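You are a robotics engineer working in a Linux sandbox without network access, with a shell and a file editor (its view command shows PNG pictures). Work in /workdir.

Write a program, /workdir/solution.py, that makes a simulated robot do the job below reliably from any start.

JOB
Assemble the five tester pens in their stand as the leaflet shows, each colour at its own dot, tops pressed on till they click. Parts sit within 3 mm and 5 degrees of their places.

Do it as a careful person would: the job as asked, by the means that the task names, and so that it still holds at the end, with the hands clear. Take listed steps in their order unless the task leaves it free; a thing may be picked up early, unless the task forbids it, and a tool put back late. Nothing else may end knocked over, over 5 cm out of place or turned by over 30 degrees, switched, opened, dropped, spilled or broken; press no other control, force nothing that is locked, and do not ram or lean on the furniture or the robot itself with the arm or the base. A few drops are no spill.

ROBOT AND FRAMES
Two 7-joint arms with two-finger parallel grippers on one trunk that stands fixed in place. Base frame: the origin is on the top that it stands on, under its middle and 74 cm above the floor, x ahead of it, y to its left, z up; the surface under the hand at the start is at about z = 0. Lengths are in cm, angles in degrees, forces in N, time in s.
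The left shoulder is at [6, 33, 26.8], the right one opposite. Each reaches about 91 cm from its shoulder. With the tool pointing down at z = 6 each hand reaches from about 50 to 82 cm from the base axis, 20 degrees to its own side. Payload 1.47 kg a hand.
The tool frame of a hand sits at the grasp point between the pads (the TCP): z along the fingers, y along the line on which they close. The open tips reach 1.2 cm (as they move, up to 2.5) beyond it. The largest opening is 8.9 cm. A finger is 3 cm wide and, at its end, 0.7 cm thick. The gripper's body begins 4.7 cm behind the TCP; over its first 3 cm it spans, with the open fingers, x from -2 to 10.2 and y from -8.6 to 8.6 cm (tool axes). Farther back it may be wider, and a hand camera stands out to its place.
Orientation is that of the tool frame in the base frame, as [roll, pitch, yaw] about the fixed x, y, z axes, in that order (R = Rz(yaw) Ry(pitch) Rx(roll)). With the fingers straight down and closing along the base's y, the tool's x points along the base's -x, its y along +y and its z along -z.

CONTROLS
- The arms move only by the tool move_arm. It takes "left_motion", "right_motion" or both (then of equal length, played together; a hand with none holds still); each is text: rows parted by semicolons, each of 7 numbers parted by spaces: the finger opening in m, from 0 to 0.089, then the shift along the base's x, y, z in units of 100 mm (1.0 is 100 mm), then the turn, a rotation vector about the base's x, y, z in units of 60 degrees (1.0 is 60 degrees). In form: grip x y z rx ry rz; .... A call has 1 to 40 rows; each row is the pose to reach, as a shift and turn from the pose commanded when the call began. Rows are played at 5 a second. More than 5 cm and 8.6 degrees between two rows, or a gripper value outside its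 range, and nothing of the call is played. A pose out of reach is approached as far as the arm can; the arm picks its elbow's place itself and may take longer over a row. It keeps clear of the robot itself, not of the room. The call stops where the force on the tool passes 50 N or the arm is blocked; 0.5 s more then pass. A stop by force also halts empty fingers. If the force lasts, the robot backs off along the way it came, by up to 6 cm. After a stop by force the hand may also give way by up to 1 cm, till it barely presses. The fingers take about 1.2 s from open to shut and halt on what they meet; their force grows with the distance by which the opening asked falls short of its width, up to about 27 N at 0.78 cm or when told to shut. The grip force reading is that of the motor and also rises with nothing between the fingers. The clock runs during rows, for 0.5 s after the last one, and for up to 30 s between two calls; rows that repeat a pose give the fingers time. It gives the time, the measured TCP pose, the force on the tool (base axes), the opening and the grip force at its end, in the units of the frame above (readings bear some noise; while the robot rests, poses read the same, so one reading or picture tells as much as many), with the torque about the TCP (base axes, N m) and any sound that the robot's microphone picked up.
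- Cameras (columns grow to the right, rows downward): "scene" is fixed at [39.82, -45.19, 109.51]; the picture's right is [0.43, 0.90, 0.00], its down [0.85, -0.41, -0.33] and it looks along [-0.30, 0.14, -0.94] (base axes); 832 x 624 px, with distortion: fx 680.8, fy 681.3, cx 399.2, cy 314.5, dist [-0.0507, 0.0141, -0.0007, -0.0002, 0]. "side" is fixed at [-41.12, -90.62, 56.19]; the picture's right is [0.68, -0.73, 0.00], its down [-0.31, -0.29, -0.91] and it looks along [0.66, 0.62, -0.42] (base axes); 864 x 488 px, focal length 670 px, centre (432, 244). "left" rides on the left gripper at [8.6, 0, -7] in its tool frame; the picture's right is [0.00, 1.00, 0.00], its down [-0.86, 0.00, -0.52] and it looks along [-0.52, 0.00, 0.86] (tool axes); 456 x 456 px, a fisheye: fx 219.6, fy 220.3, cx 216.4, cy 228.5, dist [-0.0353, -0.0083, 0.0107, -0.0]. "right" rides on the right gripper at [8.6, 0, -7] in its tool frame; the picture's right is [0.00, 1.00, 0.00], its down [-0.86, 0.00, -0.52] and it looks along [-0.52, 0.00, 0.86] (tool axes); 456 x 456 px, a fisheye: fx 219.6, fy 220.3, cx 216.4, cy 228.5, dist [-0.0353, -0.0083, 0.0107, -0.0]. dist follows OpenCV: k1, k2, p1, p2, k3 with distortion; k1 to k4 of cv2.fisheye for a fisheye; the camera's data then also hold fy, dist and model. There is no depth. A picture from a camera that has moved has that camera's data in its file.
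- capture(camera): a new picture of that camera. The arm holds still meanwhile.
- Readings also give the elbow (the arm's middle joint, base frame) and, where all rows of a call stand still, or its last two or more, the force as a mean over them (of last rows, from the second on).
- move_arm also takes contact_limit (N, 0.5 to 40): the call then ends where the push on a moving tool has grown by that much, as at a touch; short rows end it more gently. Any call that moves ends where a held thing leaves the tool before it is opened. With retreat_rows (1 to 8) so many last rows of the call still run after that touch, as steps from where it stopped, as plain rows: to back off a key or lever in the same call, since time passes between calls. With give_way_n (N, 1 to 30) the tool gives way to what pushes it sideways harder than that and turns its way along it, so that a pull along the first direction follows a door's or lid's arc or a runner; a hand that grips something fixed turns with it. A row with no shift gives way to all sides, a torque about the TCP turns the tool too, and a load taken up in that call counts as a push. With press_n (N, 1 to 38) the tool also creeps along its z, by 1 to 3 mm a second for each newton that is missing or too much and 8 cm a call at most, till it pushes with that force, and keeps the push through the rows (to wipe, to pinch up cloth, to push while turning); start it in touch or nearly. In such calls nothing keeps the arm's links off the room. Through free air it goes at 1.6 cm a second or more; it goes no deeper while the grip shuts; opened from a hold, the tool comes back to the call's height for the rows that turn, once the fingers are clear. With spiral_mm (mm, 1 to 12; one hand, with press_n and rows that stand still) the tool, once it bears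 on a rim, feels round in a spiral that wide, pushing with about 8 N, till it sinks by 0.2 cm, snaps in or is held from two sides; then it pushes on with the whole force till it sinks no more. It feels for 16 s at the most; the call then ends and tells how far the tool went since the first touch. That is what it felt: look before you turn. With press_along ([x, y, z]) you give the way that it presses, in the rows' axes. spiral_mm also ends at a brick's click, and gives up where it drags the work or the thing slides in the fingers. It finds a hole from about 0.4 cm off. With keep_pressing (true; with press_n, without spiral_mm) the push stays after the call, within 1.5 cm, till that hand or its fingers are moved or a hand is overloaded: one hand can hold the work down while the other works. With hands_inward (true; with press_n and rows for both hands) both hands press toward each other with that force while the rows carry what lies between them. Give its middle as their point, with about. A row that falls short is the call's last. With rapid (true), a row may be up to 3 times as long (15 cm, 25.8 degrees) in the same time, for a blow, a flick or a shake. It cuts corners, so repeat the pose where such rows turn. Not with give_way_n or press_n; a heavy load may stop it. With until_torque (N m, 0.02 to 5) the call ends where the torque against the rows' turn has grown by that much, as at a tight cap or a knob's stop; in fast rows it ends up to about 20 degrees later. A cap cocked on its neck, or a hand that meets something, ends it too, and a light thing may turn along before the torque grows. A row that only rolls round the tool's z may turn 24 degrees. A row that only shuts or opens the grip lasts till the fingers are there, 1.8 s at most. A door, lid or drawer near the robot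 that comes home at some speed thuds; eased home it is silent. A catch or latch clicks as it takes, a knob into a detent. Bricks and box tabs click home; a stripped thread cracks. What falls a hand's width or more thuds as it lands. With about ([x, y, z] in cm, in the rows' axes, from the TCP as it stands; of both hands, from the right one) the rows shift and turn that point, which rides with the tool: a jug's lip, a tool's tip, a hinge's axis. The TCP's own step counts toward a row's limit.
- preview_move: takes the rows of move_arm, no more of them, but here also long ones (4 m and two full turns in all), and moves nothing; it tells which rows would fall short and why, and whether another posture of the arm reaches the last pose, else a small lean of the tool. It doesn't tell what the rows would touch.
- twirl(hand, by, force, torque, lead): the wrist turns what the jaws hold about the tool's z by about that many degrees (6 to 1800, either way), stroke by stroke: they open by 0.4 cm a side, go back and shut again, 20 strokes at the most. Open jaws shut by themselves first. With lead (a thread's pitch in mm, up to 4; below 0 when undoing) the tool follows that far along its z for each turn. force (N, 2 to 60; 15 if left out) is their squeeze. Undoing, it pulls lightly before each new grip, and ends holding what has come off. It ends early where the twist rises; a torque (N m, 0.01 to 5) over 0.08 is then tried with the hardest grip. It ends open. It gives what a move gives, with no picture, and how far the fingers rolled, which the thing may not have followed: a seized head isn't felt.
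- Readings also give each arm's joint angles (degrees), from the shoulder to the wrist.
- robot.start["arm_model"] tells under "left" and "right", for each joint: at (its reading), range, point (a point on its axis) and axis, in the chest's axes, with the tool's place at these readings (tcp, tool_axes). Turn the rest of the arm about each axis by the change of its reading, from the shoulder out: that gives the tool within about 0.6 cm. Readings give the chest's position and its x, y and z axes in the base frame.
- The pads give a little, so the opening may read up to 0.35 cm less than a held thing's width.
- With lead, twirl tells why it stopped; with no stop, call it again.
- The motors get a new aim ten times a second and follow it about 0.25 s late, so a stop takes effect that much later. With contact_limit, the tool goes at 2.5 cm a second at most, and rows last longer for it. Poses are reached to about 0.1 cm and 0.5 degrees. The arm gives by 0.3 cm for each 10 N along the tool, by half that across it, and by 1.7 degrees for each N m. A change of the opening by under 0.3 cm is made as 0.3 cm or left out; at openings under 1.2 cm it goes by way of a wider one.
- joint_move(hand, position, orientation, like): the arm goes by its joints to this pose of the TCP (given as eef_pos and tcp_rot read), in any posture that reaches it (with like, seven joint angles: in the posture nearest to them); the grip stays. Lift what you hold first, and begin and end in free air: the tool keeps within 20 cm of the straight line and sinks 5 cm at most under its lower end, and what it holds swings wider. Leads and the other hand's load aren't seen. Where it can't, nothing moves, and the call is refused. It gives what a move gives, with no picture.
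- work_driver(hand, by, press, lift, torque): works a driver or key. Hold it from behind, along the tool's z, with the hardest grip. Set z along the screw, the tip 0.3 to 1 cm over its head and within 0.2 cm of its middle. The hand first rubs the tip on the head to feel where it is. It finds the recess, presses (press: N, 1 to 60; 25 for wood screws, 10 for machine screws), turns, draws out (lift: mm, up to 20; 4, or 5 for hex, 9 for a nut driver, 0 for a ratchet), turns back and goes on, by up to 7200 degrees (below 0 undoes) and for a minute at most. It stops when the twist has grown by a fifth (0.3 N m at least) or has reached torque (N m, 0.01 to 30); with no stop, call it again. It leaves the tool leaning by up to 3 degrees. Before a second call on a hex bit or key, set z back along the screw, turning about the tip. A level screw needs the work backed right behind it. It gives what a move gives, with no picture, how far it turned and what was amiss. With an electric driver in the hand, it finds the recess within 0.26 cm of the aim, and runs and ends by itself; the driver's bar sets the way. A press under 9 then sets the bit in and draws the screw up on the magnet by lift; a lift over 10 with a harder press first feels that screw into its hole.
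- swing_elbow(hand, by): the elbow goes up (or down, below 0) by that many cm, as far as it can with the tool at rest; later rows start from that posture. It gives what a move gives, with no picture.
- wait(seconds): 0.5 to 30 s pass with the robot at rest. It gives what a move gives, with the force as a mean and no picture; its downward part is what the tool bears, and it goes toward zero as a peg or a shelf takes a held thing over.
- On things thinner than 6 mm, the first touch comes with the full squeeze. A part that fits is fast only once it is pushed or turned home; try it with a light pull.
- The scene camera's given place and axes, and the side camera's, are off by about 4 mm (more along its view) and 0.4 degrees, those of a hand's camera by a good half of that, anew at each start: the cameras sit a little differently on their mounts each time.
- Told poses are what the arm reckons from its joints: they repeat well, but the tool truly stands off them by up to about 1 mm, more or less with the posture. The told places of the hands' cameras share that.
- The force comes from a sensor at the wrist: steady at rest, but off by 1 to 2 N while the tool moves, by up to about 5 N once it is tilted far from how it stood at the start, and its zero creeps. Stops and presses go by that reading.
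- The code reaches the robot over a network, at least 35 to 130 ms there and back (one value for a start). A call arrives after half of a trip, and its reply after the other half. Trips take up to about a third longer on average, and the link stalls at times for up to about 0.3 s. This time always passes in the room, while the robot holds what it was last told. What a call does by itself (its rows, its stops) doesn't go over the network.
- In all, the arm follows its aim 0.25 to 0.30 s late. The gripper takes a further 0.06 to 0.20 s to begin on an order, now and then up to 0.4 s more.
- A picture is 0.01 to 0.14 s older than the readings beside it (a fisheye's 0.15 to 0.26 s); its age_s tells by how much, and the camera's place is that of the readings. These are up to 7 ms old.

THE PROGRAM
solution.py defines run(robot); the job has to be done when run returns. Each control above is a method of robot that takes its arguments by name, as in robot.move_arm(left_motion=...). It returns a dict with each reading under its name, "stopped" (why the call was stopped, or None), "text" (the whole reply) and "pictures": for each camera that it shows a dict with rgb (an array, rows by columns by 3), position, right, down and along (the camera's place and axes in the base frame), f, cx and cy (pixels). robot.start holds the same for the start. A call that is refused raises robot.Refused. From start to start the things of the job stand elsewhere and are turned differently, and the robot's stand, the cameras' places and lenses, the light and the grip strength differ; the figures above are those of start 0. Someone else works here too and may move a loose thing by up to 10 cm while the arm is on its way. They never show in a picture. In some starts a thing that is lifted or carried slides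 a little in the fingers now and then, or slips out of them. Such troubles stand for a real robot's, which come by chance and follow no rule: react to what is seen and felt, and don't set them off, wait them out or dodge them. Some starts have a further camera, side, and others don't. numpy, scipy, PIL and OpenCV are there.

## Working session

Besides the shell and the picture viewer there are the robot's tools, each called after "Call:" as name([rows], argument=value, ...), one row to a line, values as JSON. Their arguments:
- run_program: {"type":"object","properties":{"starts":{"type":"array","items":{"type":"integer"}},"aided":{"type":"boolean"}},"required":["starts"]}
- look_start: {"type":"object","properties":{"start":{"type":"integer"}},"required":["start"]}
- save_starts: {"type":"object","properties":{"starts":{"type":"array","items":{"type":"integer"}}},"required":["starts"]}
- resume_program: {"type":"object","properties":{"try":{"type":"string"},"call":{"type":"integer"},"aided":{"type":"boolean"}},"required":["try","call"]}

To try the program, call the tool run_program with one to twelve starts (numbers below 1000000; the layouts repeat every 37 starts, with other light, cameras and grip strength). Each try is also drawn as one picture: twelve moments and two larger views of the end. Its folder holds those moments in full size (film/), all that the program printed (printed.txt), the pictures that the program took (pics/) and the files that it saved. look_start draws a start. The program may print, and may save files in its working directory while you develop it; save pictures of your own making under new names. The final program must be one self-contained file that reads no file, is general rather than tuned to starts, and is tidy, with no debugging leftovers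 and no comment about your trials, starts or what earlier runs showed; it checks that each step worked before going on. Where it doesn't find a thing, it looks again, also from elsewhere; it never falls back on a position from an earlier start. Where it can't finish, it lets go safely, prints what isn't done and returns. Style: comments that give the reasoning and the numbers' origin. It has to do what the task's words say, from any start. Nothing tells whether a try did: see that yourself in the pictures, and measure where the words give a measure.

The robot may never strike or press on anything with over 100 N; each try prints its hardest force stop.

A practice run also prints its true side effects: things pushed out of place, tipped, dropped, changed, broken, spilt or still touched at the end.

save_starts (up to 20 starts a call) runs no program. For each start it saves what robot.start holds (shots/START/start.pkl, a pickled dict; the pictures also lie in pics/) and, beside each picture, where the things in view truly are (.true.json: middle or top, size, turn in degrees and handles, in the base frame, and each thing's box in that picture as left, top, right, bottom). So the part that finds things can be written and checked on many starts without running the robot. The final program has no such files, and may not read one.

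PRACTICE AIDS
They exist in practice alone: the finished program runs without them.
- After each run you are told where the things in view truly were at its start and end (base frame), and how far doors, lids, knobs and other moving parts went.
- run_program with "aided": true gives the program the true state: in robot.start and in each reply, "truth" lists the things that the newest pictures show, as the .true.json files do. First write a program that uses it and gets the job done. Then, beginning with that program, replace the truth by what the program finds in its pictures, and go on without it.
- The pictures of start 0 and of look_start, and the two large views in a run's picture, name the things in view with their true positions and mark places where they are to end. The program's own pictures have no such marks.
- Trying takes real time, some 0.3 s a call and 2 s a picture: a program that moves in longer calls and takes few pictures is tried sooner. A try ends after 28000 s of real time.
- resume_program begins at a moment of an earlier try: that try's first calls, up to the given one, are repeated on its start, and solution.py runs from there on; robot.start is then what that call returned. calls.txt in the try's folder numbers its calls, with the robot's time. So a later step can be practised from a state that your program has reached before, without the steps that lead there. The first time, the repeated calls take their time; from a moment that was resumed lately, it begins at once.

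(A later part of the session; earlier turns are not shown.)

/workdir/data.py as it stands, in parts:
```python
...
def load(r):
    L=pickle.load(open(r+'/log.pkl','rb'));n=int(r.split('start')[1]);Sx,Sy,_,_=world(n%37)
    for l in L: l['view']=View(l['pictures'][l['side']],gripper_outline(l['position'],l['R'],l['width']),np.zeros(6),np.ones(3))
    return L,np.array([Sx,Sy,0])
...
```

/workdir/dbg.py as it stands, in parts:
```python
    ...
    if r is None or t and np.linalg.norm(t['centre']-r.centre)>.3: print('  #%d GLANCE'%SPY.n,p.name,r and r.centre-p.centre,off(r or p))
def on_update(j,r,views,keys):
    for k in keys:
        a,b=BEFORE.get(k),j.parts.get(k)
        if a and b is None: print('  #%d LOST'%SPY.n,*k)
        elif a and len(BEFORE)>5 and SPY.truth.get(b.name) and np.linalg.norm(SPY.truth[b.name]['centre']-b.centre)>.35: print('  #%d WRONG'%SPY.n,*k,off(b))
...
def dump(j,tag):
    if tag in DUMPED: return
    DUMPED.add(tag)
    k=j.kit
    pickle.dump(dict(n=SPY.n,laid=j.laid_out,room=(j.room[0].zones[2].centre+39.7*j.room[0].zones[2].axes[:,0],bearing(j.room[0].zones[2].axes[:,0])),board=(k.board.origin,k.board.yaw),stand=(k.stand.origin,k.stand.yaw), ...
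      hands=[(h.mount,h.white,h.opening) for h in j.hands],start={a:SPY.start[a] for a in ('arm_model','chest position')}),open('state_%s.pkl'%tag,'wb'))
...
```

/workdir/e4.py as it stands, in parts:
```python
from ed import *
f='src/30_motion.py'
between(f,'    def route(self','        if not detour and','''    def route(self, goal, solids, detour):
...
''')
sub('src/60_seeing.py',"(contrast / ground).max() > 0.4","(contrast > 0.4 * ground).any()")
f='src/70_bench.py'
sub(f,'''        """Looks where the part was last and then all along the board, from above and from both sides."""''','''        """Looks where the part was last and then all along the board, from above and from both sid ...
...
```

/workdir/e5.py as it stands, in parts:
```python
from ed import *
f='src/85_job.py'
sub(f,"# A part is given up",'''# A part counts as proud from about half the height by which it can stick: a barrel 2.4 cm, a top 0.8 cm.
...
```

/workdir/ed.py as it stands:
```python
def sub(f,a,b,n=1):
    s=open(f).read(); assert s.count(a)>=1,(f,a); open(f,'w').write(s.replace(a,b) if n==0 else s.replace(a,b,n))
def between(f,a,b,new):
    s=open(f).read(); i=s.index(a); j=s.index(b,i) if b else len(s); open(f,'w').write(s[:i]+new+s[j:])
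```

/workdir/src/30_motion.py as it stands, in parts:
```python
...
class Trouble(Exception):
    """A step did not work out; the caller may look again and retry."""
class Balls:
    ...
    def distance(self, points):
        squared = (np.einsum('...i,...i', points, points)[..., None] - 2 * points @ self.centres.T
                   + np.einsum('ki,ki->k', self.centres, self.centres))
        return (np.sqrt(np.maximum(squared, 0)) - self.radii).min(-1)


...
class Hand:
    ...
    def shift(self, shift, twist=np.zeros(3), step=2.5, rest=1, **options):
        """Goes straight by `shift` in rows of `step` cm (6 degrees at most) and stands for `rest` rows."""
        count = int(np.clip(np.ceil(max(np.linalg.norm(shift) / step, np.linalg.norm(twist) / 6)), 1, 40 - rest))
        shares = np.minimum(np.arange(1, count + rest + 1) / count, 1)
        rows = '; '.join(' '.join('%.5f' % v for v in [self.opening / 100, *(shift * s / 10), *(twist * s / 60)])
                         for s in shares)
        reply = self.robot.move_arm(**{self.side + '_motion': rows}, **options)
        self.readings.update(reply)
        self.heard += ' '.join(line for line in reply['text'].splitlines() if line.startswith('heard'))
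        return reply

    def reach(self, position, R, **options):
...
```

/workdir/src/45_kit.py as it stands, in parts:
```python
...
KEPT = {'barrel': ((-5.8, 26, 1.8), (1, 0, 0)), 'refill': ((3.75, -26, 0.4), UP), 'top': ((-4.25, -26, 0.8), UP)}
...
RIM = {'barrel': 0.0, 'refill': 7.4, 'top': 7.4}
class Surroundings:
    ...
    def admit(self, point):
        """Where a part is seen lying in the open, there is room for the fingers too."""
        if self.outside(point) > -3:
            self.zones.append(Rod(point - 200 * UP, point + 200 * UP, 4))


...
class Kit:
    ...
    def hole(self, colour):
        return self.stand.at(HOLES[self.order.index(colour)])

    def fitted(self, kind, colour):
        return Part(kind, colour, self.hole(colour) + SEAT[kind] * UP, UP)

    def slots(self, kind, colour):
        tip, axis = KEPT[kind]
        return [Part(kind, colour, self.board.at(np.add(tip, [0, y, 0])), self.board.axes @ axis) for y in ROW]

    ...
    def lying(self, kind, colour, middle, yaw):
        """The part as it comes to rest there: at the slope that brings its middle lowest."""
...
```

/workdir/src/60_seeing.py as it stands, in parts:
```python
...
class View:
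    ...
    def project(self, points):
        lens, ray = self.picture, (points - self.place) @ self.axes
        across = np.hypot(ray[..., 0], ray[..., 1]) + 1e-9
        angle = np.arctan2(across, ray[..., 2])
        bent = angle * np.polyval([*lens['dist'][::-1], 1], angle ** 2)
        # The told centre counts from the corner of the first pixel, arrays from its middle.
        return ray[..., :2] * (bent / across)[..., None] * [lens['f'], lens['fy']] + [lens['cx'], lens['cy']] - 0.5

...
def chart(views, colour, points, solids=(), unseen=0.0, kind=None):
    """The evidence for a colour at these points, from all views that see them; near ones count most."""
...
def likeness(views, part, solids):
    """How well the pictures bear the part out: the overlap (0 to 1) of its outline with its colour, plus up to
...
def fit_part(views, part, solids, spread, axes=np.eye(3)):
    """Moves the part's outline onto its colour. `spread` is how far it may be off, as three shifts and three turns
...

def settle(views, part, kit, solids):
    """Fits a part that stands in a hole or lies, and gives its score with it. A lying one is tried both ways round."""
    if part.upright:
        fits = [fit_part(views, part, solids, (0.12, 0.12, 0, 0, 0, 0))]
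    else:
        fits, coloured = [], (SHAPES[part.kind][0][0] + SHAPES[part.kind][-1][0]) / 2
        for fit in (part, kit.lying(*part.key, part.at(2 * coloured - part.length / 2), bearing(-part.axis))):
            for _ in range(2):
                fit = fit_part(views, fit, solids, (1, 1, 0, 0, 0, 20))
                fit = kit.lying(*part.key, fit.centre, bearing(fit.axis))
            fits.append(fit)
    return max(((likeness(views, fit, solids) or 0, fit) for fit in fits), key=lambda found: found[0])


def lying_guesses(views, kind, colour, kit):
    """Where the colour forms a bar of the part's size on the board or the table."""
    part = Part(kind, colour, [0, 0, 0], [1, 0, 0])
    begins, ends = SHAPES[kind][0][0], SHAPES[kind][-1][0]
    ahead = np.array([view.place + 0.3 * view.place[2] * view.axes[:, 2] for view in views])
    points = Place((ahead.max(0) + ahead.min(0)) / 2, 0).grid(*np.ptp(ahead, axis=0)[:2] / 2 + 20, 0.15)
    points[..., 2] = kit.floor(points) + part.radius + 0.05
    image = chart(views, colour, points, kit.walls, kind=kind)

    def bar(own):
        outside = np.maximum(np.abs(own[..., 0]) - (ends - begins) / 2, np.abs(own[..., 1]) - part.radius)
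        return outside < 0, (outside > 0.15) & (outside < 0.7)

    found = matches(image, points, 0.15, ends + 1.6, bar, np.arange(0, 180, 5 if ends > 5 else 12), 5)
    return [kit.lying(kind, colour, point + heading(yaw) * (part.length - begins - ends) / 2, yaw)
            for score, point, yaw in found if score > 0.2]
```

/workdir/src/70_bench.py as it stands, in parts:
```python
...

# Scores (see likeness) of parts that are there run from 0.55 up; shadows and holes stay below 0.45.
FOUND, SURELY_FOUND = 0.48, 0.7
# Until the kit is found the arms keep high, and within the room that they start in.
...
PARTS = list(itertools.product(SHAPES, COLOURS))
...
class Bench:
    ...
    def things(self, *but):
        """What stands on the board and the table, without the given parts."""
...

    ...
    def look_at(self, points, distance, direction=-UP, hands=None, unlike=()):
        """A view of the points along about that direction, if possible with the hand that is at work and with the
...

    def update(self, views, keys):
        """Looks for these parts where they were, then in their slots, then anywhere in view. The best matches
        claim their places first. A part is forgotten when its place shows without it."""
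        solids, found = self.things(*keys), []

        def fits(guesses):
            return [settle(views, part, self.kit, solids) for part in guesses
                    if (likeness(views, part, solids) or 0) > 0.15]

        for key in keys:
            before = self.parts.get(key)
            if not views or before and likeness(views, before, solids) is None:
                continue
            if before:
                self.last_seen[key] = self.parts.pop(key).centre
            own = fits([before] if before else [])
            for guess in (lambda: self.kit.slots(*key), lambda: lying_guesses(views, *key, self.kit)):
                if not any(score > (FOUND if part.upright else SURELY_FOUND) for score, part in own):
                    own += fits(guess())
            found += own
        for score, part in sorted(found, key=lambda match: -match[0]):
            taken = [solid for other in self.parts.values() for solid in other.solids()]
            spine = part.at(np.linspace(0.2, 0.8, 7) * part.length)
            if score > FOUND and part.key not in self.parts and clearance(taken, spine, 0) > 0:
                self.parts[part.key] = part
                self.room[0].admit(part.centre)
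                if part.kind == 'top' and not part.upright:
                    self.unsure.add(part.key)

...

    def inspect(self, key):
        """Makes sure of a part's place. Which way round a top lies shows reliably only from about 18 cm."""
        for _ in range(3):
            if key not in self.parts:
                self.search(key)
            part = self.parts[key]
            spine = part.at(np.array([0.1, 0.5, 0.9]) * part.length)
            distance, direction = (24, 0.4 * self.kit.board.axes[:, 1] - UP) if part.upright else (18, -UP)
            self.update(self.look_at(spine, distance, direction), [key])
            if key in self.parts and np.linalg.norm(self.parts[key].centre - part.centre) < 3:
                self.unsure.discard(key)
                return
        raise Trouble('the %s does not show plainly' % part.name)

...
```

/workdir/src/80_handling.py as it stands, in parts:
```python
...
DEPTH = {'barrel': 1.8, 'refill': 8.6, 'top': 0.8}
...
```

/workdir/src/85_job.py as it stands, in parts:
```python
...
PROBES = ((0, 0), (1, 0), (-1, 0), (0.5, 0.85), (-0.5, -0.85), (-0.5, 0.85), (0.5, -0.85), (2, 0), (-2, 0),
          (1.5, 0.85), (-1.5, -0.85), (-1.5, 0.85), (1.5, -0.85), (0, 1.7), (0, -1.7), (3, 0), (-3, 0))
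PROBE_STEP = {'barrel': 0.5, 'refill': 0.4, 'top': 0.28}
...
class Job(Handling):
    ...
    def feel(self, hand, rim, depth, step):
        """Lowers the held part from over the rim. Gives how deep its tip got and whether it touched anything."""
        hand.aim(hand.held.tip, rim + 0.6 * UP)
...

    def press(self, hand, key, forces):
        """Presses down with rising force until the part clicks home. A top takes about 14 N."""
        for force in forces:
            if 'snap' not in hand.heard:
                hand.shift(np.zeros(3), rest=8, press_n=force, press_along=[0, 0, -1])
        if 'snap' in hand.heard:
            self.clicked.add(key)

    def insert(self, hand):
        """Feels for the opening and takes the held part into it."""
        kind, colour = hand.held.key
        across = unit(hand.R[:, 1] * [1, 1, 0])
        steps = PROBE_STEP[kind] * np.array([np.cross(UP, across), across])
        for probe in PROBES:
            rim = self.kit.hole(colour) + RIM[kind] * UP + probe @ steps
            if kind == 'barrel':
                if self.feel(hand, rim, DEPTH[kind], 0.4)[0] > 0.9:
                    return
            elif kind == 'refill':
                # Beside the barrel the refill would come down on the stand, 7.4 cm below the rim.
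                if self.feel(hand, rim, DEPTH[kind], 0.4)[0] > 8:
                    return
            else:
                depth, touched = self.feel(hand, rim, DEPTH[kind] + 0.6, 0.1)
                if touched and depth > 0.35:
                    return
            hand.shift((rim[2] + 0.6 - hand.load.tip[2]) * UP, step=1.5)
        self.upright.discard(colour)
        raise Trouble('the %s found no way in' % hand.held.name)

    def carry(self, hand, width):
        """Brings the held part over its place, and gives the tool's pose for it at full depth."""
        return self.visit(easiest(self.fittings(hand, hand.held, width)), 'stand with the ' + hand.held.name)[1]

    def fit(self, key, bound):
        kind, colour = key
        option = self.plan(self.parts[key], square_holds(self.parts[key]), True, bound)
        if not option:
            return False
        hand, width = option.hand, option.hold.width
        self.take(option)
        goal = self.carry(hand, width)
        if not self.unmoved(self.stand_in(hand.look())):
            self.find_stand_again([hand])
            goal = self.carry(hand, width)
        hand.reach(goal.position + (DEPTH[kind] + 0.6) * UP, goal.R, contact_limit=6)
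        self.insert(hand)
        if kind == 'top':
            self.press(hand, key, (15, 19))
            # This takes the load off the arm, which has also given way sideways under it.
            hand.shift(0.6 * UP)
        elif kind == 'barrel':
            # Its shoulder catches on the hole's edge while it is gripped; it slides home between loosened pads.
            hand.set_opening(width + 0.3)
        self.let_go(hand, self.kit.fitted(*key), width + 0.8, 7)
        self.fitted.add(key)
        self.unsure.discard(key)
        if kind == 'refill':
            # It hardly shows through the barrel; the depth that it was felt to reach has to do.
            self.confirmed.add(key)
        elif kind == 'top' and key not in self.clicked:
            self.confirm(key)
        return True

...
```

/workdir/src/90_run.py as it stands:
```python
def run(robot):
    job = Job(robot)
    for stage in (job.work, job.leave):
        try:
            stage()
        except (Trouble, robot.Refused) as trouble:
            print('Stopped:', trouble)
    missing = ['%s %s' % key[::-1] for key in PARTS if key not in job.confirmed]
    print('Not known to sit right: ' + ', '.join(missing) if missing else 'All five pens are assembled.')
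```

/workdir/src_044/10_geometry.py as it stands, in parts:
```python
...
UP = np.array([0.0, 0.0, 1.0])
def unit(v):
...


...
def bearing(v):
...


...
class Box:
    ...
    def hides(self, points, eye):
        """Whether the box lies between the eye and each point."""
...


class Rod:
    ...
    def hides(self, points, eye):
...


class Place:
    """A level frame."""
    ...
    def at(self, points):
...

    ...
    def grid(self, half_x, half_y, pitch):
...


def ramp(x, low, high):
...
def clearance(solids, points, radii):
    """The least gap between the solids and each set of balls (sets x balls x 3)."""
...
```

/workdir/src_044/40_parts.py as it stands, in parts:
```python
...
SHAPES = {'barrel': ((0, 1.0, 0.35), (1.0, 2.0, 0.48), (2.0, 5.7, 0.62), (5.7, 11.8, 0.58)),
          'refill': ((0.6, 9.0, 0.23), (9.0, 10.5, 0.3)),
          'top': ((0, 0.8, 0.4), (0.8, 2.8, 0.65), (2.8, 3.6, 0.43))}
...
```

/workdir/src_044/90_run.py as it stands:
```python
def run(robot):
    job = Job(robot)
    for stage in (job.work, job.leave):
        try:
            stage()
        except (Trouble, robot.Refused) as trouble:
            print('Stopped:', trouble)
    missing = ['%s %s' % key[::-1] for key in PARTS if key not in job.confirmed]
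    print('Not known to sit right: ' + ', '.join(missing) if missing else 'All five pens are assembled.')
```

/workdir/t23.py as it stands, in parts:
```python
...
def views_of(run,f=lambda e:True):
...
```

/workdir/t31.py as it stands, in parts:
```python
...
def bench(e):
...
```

View /workdir/v/a.png

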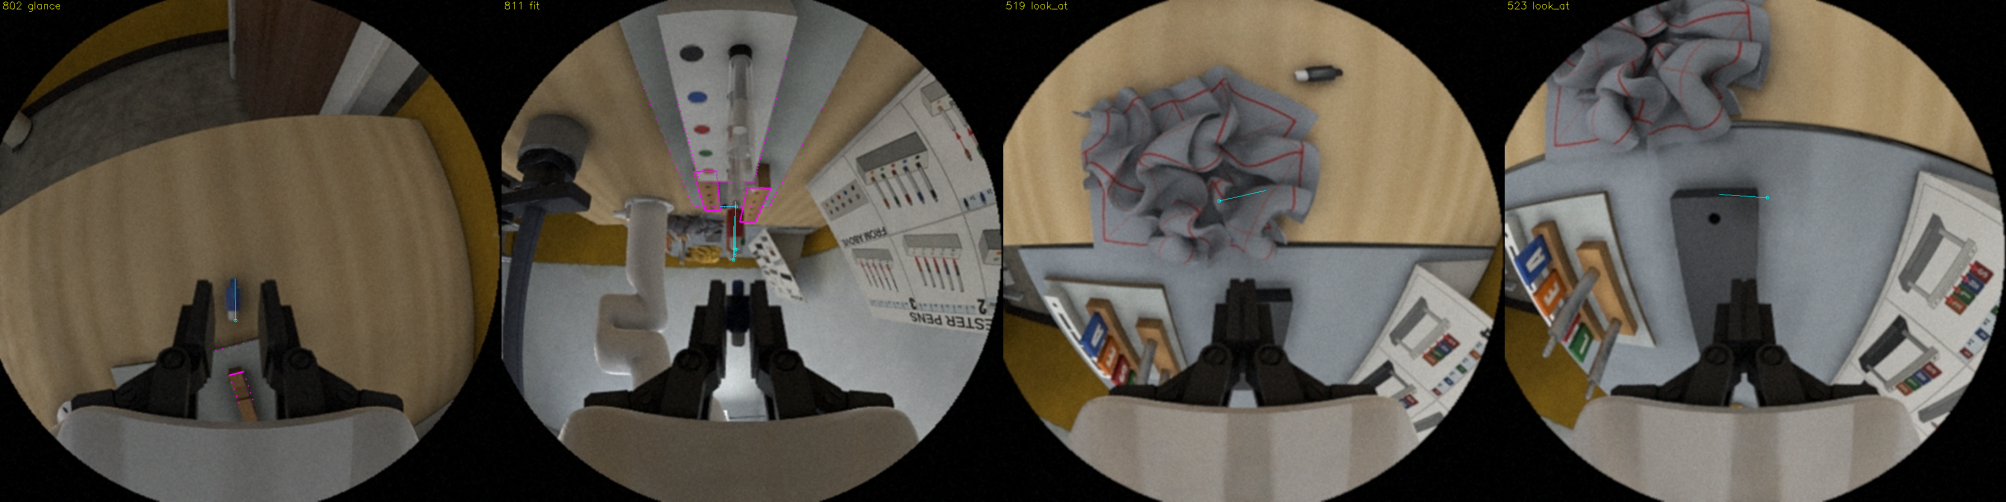

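```bash
cd /workdir; cat > t52.py <<'P'
from t31 import *
import glob,os
out=[]
runs=[os.path.basename(r) for r in sorted(glob.glob('runs/04[5-7]_*'))][int(sys.argv[1])::2]
for run in runs:
    E=views_of(run,lambda e:e['kit'] and e['order'] and e['tag']=='look_at' and len(e['parts'])>13 and e['view' if 0 else 'picture']['position'][2]>17)
    E=[e for e in E if not e['held']]
    if not E: continue
    ys=[(e['view'].place+.8*e['view'].place[2]*e['view'].axes[:,2]-e['K'].board.origin)[1] for e in E]
    for e in [E[int(np.argmin(ys))],E[int(np.argmax(ys))],E[-1]]:
        j=bench(e)
        for key in PARTS:
            solids=j.things(key)
            for g in lying_guesses([e['view']],*key,j.kit):
                if (likeness([e['view']],g,solids) or 0)>.15:
                    s,p=settle([e['view']],g,j.kit,solids)
                    spine=p.at(np.linspace(.2,.8,7)*p.length)
                    if s>.4 and clearance([x for k,o in j.parts.items() if k!=key for x in o.solids()],spine,0)>0:
                        t=e['truth'].get(p.name);ok=bool(t) and np.linalg.norm(t['centre']-p.centre)<2.5
                        where='stand' if j.kit.holder.distance(p.centre)<1 and p.centre[2]>5 else 'plate' if j.kit.plate.distance(p.centre*[1,1,0])<.5 else 'table'
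                        out.append((ok,key,where,s,run,e['n'],p.centre-j.kit.board.origin))
pickle.dump(out,open('o%s.pkl'%sys.argv[1],'wb'))
P
export OMP_NUM_THREADS=1; time (python3 t52.py 0 & python3 t52.py 1; wait); python3 - <<'P'
import pickle,collections,numpy as np
np.set_printoptions(precision=2,suppress=True)
o=pickle.load(open('/workdir/o0.pkl','rb'))+pickle.load(open('/workdir/o1.pkl','rb'))
r=collections.defaultdict(list)
for ok,k,w,s,run,n,c in o: r[ok,k[0],w].append(s)
for k,v in sorted(r.items()): print(k,len(v),np.percentile(v,[0,10,50,90,100]))
for x in sorted([x for x in o if not x[0]],key=lambda x:-x[3])[:14]: print(x[1:3],'%.2f'%x[3],*x[4:])
P
python3 - <<'P'
import pickle
for e in pickle.load(open('/workdir/runs/047_start143/log.pkl','rb')):
    if e['n'] in (529,811,840): print(e['n'],e['truth'].get('blue barrel'))
P
grep -E '^  #(60[3-9]|61[0-5]) ' runs/047_start131/all.txt | cut -c1-100
```

```text
(np.False_, 'barrel', 'plate') 32 [0.4  0.41 0.47 0.52 0.69]
(np.False_, 'barrel', 'table') 91 [0.4  0.42 0.5  0.61 0.73]
(np.False_, 'refill', 'plate') 23 [0.41 0.44 0.53 0.6  0.68]
(np.False_, 'refill', 'table') 86 [0.41 0.44 0.56 0.68 0.75]
(np.False_, 'top', 'plate') 56 [0.41 0.55 0.64 0.73 0.83]
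(np.False_, 'top', 'stand') 71 [0.4  0.42 0.57 0.8  0.96]
(np.False_, 'top', 'table') 105 [0.41 0.43 0.54 0.66 0.82]
(np.True_, 'top', 'plate') 30 [0.59 0.7  0.89 0.99 1.04]
(np.True_, 'top', 'table') 26 [0.9  0.92 0.98 1.03 1.04]
(('top', 'blue'), 'stand') 0.96 045_start113 685 [ 0.81 10.47  5.66]
(('top', 'blue'), 'stand') 0.91 046_start122 700 [ 1.09 10.68  5.67]
(('top', 'blue'), 'stand') 0.87 046_start125 592 [ 1.09 10.87  5.66]
(('top', 'blue'), 'stand') 0.85 045_start144 896 [ 0.21 10.92  5.67]
(('top', 'blue'), 'stand') 0.85 046_start126 576 [ 0.97 10.95  5.67]
(('top', 'blue'), 'stand') 0.83 046_start121 525 [ 1.07 10.88  5.64]
(('top', 'blue'), 'plate') 0.83 047_start132 715 [ 3.43 14.78  0.65]
(('top', 'black'), 'table') 0.82 046_start117 531 [ -7.64 -50.63  -0.25]
(('top', 'blue'), 'stand') 0.81 047_start128 702 [1.2  9.84 5.61]
(('top', 'blue'), 'plate') 0.81 045_start113 685 [ 3.17 14.59  0.65]
(('top', 'blue'), 'stand') 0.80 047_start129 585 [ 1.05 10.85  5.66]
(('top', 'blue'), 'plate') 0.78 047_start128 702 [ 2.63 14.93  0.65]
(('top', 'blue'), 'stand') 0.77 046_start117 571 [ 1.11 10.76  5.66]
(('top', 'blue'), 'stand') 0.76 046_start126 576 [1.65 9.84 5.67]
529 {'name': 'blue pen barrel', 'centre': [23.5, 9.7, 7.4], 'size': [1.2, 1.2, 11.8], 'yaw': 161.0, 'tilt': 0, 'foot_top_z': [1.5, 13.3]}
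811 {'name': 'blue pen barrel', 'centre': [23.8, 9.8, 7.4], 'size': [1.2, 1.2, 11.8], 'yaw': 160.0, 'tilt': 4, 'foot_top_z': [1.5, 13.3]}
840 {'name': 'blue pen barrel', 'centre': [23.8, 9.7, 7.4], 'size': [1.2, 1.2, 11.8], 'yaw': 161.0, 'tilt': 5, 'foot_top_z': [1.5, 13.3]}
  #605 join r [28.44, -11.48, 21.07] F [-0.1, -0.3, 0.7] w 1.25 [] <genexpr> travel [20.0, -6.1, -5.
  #606 move r [28.42, -11.54, 16.52] F [-0.4, -0.1, 0.6] w 1.25 [] reach fit [20.1, -1.1, -4.7, 137.
  #607 move r [28.58, -11.51, 16.65] F [-0.2, -0.1, 0.9] w 1.25 [] aim feel [20.1, -1.0, -4.7, 137.3
  #608 move r [28.46, -11.45, 16.65] F [-0.1, 0.1, 1.0] w 1.25 [] aim feel [20.1, -1.2, -4.7, 137.5,
  #609 move r [28.4, -11.57, 16.66] F [-0.5, -0.2, 0.7] w 1.25 [] aim feel [20.1, -1.3, -4.7, 137.6,
  #610 move r [28.48, -11.54, 15.24] F [0.0, -0.3, 1.7] w 1.25 ['stopped in row 17 (right hand): the
  #611 move r [28.61, -11.56, 14.88] F [-0.5, 0.0, 13.5] w 1.25 [] press f [20.0, 1.5, -4.6, 137.8, 
  #612 move r [28.59, -11.54, 14.05] F [-0.3, -0.1, 13.3] w 1.25 [] press f [20.0, 2.6, -4.5, 138.1,
  #613 move r [28.46, -11.54, 14.25] F [-0.5, -0.5, 0.6] w 1.25 [] fit advance [20.1, 1.9, -4.4, 138
  #614 move r [28.46, -11.54, 14.24] F [-0.3, -0.4, 0.6] w 2.16 [] set_opening let_go [20.1, 1.9, -4
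  #615 move r [28.44, -11.57, 21.26] F [-0.4, 0.0, 0.7] w 2.16 [] let_go fit [19.3, -6.3, -4.6, 134.
real	1m55.166s
user	3m47.062s
sys	0m0.699s
```

```bash
cd /workdir; grep -l "not where it was\|slipped" runs/0[2-4]*/printed.txt | wc -l; grep -h "not where it was\|slipped" runs/0[2-4]*/printed.txt | sed 's/.*the \([a-z]*\) \([a-z]*\) \([a-z]*\).*/\2 \3/' | sort | uniq -c; cat > t53.py <<'P'
from t31 import *
import glob,os
def clutter(views,part,kit):
    ring=Place(part.centre-part.radius*UP,bearing(part.axis)).grid(part.length/2+2,2.5,.25)
    gap=clearance(part.solids(),ring[...,None,:],0)
    table=ramp(chart(views,'wood',ring,unseen=1),.4,.7)
    return 1-np.maximum(table,kit.plate.distance(ring*[1,1,0])<.6)[gap>.5].mean()
out=[]
runs=[os.path.basename(r) for r in sorted(glob.glob('runs/04[5-7]_*'))][int(sys.argv[1])::2]
for run in runs:
    E=views_of(run,lambda e:e['kit'] and e['order'] and e['tag']=='look_at' and len(e['parts'])>13 and e['view' if 0 else 'picture']['position'][2]>17)
    E=[e for e in E if not e['held']]
    if not E: continue
    ys=[(e['view'].place+.8*e['view'].place[2]*e['view'].axes[:,2]-e['K'].board.origin)[1] for e in E]
    for e in [E[int(np.argmin(ys))],E[int(np.argmax(ys))],E[-1]]:
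        j=bench(e);v=e['view']
        for key in PARTS:
            solids=j.things(key)
            for g in lying_guesses([v],*key,j.kit):
                if (likeness([v],g,solids) or 0)>.15:
                    s,p=settle([v],g,j.kit,solids)
                    spine=p.at(np.linspace(.2,.8,7)*p.length)
                    if s>.4 and clearance([x for k,o in j.parts.items() if k!=key for x in o.solids()],spine,0)>0:
                        t=e['truth'].get(p.name);ok=bool(t) and np.linalg.norm(t['centre']-p.centre)<2.5
                        if not ok and key in j.parts and any(x.hides(spine,v.place).any() for x in j.parts[key].solids()): continue
                        where='stand' if j.kit.holder.distance(p.centre)<1 and p.centre[2]>5 else 'plate' if j.kit.plate.distance(p.centre*[1,1,0])<.5 else 'table'
                        px=v.project(p.at(p.length*.35)).astype(int)+50
                        im=np.pad(e['picture']['rgb'][...,::-1],((50,50),(50,50),(0,0)))[px[1]-45:px[1]+45,px[0]-45:px[0]+45]
                        out.append((ok,key,where,s,clutter([v],p,j.kit),run,e['n'],p.centre-j.kit.board.origin,im))
pickle.dump(out,open('o%s.pkl'%sys.argv[1],'wb'))
P
export OMP_NUM_THREADS=1; (python3 t53.py 0 & python3 t53.py 1; wait); cat > t54.py <<'P'
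import pickle,collections,numpy as np,cv2
np.set_printoptions(precision=2,suppress=True)
o=pickle.load(open('/workdir/o0.pkl','rb'))+pickle.load(open('/workdir/o1.pkl','rb'))
r=collections.defaultdict(list)
for x in o: r[x[0],x[1][0],x[2]].append((x[3],x[3]-x[4]))
for k,v in sorted(r.items()): print(k,len(v),*np.percentile(v,[0,50,90,100],axis=0).T)
ims=[]
for x in sorted([x for x in o if not x[0]],key=lambda x:x[4]-x[3])[:48]:
    im=cv2.resize(x[-1],(160,160));cv2.putText(im,'%s %s'%x[1],(2,12),0,.45,(0,255,255));cv2.putText(im,'%s %.2f %.2f'%x[2:5],(2,154),0,.45,(0,255,255));ims.append(im)
cv2.imwrite('v/a.png',np.vstack([np.hstack(ims[k:k+12]) for k in range(0,48,12)]))
P
python3 t54.py
```

```text
11
     11 top is
      6 top slipped
(np.False_, 'barrel', 'plate') 32 [0.4  0.47 0.52 0.69] [0.31 0.46 0.51 0.69]
(np.False_, 'barrel', 'table') 91 [0.4  0.5  0.61 0.73] [-0.51 -0.02  0.32  0.47]
(np.False_, 'refill', 'plate') 23 [0.41 0.53 0.6  0.68] [0.24 0.46 0.6  0.62]
(np.False_, 'refill', 'table') 86 [0.41 0.56 0.68 0.75] [-0.55  0.07  0.33  0.49]
(np.False_, 'top', 'plate') 22 [0.41 0.64 0.71 0.71] [0.41 0.64 0.71 0.71]
(np.False_, 'top', 'stand') 14 [0.4  0.42 0.44 0.45] [0.4  0.42 0.44 0.45]
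(np.False_, 'top', 'table') 104 [0.41 0.54 0.66 0.82] [-0.57 -0.25  0.09  0.46]
(np.True_, 'top', 'plate') 30 [0.59 0.89 0.99 1.04] [0.59 0.89 0.99 1.04]
(np.True_, 'top', 'table') 26 [0.9  0.98 1.03 1.04] [0.81 0.97 1.03 1.04]
```

View /workdir/v/a.png

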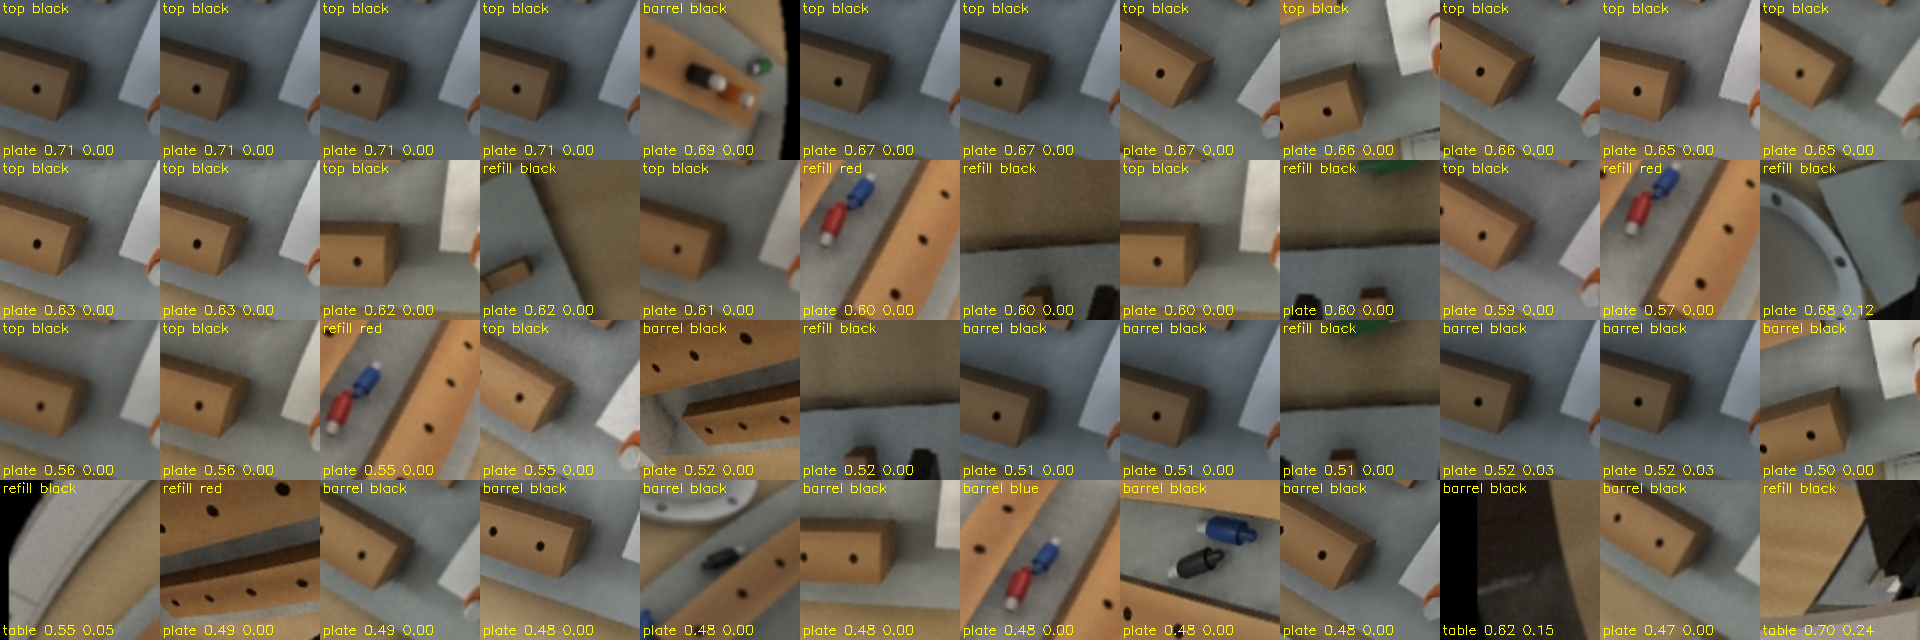

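```bash
cd /workdir; cp -r src src_047; python3 - <<'P'
from ed import *
f='src/60_seeing.py'
sub(f,'''def settle(views, part, kit, solids):''','''def clutter(views, part, kit):
    """What to take off a lying part's score, as folds, print and other things may look much like it: the share of
    the ground round it that is neither the board nor bare table, or a fifth among the stand's dots."""
    ground = Place(part.centre - part.radius * UP, bearing(part.axis)).grid(part.length / 2 + 2, 2.5, 0.25)
    table = ramp(chart(views, 'wood', ground, unseen=1), 0.4, 0.7)
    bare = np.maximum(table, kit.plate.distance(ground * [1, 1, 0]) < 0.6)
    beside = clearance(part.solids(), ground[..., None, :], 0) > 0.5
    return 0.2 if part.centre[2] > kit.stand.origin[2] else 1 - bare[beside].mean()


def settle(views, part, kit, solids):''')
between(f,"    if part.upright:\n        fits = [fit_part","def lying_guesses",'''    if part.upright:
        part = fit_part(views, part, solids, (0.12, 0.12, 0, 0, 0, 0))
        return likeness(views, part, solids) or 0, part
    fits, coloured = [], (SHAPES[part.kind][0][0] + SHAPES[part.kind][-1][0]) / 2
    for fit in (part, kit.lying(*part.key, part.at(2 * coloured - part.length / 2), bearing(-part.axis))):
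        for _ in range(2):
            fit = fit_part(views, fit, solids, (1, 1, 0, 0, 0, 20))
            fit = kit.lying(*part.key, fit.centre, bearing(fit.axis))
        fits.append((likeness(views, fit, solids) or 0, fit))
    score, part = max(fits, key=lambda found: found[0])
    return score - clutter(views, part, kit), part


''')
f='src/70_bench.py'
sub(f,'''# Scores (see likeness) of parts that are there run from 0.55 up; shadows and holes stay below 0.45.
FOUND, SURELY_FOUND = 0.48, 0.7''','''# Scores (see settle) of parts that are there run from 0.55 up, and lie near 0.9 in the open. Holes stay below 0.45;
# a shaded face of the wood can reach 0.7 in a single slanting view.
FOUND, SURELY_FOUND = 0.48, 0.75''')
between(f,"    def update(self","    def inspect(",'''    def update(self, views, keys, least=FOUND):
        """Looks for these parts where they were, then in their slots, then anywhere in view. The best matches
        claim their places first, and an unsure part claims none. A part is forgotten when its place shows bare."""
        aside = self.unsure.union(keys) - self.fitted
        solids, found = self.things(*aside), []
        taken = [solid for key, part in self.parts.items() if key not in aside for solid in part.solids()]

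        def fits(guesses):
            return [settle(views, part, self.kit, solids) for part in guesses
                    if (likeness(views, part, solids) or 0) > 0.15]

        for key in keys:
            before = self.parts.get(key)
            if not views or before and likeness(views, before, solids) is None:
                continue
            if before:
                self.last_seen[key] = self.parts.pop(key).centre
            own = fits([before] if before else [])
            for guess in (lambda: self.kit.slots(*key), lambda: lying_guesses(views, *key, self.kit)):
                if not any(score > (FOUND if part.upright else SURELY_FOUND) for score, part in own):
                    own += fits(guess())
            found += own
        for score, part in sorted(found, key=lambda match: -match[0]):
            spine = part.at(np.linspace(0.2, 0.8, 7) * part.length)
            free = clearance(taken + ([] if part.upright else self.kit.walls), spine, 0) > 0
            if score > least and free and part.key not in self.parts:
                self.parts[part.key] = part
                taken += part.solids()
                self.room[0].admit(part.centre)
                if part.kind == 'top' and not part.upright:
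                    self.unsure.add(part.key)

    def search(self, key):
        """Looks where the part was last and then all along the board and the table before it, from above and from
        both sides. Short of a sure match, the best one of all views is taken. A part that was lost right over its
        own opening and lies nowhere has dropped into that."""
        board, views = self.kit.board, []
        near = self.last_seen.get(key, board.at(np.array(KEPT[key[0]][0]))) * [1, 1, 0]
        for lean, rows in ((0, (0, -14)), (0.5, (0,)), (-0.4, (0,))):
            spots = [board.at(np.array([x, y, 0])) for x in rows for y in range(-42, 43, 14)]
            for spot in sorted([near] + spots, key=lambda spot: np.linalg.norm(spot - near)):
                views += self.look_at(spot + 6 * lean * board.axes[:, 0], 26, lean * board.axes[:, 0] - UP)
                self.update(views[-1:], [key], SURELY_FOUND)
                if key in self.parts:
                    return
        self.update(views, [key])
        if key not in self.parts:
            if np.hypot(*(near - self.kit.hole(key[1]))[:2]) < 1:
                self.parts[key] = self.kit.fitted(*key)
                self.fitted.add(key)
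            raise Trouble('the %s %s is not to be seen' % key[::-1])

''')
f='src/85_job.py'
between(f,"    def press(self","    def carry(",'''    def press(self, hand, key, forces):
        """Presses down with rising force until the part clicks home. A top takes about 14 N."""
        for force in forces:
            if 'snap' not in hand.heard:
                hand.shift(np.zeros(3), rest=8, press_n=force, press_along=[0, 0, -1])
        if 'snap' in hand.heard:
            self.clicked.add(key)
        # This takes the load off the arm, which has also given way sideways under it.
        hand.shift(0.6 * UP)

    def insert(self, hand):
        """Feels for the opening and takes the held part into it."""
        kind, colour = key = hand.held.key
        across = unit(hand.R[:, 1] * [1, 1, 0])
        steps = PROBE_STEP[kind] * np.array([np.cross(UP, across), across])
        for probe in PROBES:
            rim = self.kit.hole(colour) + RIM[kind] * UP + probe @ steps
            if kind == 'barrel':
                if self.feel(hand, rim, DEPTH[kind], 0.4)[0] > 0.9:
                    return
            elif kind == 'refill':
                # Beside the barrel the refill would come down on the stand, 7.4 cm below the rim.
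                if self.feel(hand, rim, DEPTH[kind], 0.4)[0] > 8:
                    return
            else:
                depth, touched = self.feel(hand, rim, DEPTH[kind] + 0.6, 0.1)
                if touched and depth > 0.35:
                    self.press(hand, key, (15, 19))
                    # A top that slides between the pads doesn't click either. But one that stays as deep as it was,
                    # away from the middle, may be beside a leaning barrel with its shoulder on the rim.
                    if key in self.clicked or not any(probe) or rim[2] - hand.load.tip[2] > depth + 0.3:
                        return
            hand.shift((rim[2] + 0.6 - hand.load.tip[2]) * UP, step=1.5)
        self.upright.discard(colour)
        raise Trouble('the %s found no way in' % hand.held.name)

''')
sub(f,'''        if kind == 'top':
            self.press(hand, key, (15, 19))
            # This takes the load off the arm, which has also given way sideways under it.
            hand.shift(0.6 * UP)
        elif kind == 'barrel':''','''        if kind == 'barrel':''')
P
grep -n "def push_home" -A10 src/85_job.py
```

```text
123:    def push_home(self, key):
124-        """Presses a part into its seat with the shut fingertips, for when it stuck or slid between the pads."""
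125-        kind, colour = key
126-        hand, hold = self.from_above(colour, SEAT[kind] + SHAPES[kind][-1][1] + 2.5, heading(np.arange(4) * 90), 0)
127-        hand.heard = ''
128-        self.lower(hand, hold)
129-        if hand.shift(-2.8 * UP, step=0.2, contact_limit=2.5)['stopped']:
130-            self.press(hand, key, (16, 22) if kind == 'top' else (5,))
131-        hand.shift(5 * UP)
132-
133-    def straighten(self, key):
```

```bash
cd /workdir; python3 - <<'P'
from ed import *
sub('dbg.py',"def on_update(j,r,views,keys):","def on_update(j,r,views,keys,*_):")
sub('src/30_motion.py','''        reply = self.robot.move_arm(**{self.side + '_motion': rows}, **options)
''','''        try:
            reply = self.robot.move_arm(**{self.side + '_motion': rows}, **options)
        except self.robot.Refused as refusal:
            raise Trouble('a move was refused: %s' % refusal)
''')
sub('src/90_run.py','''        except (Trouble, robot.Refused) as trouble:
''','''        except Exception as trouble:  # Whatever went wrong, the hands still have to let go and draw back.
''')
P
./build.sh dbg.py; python3 -c "import ast;ast.parse(open('solution.py').read())"
```

```text
(no output)
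```

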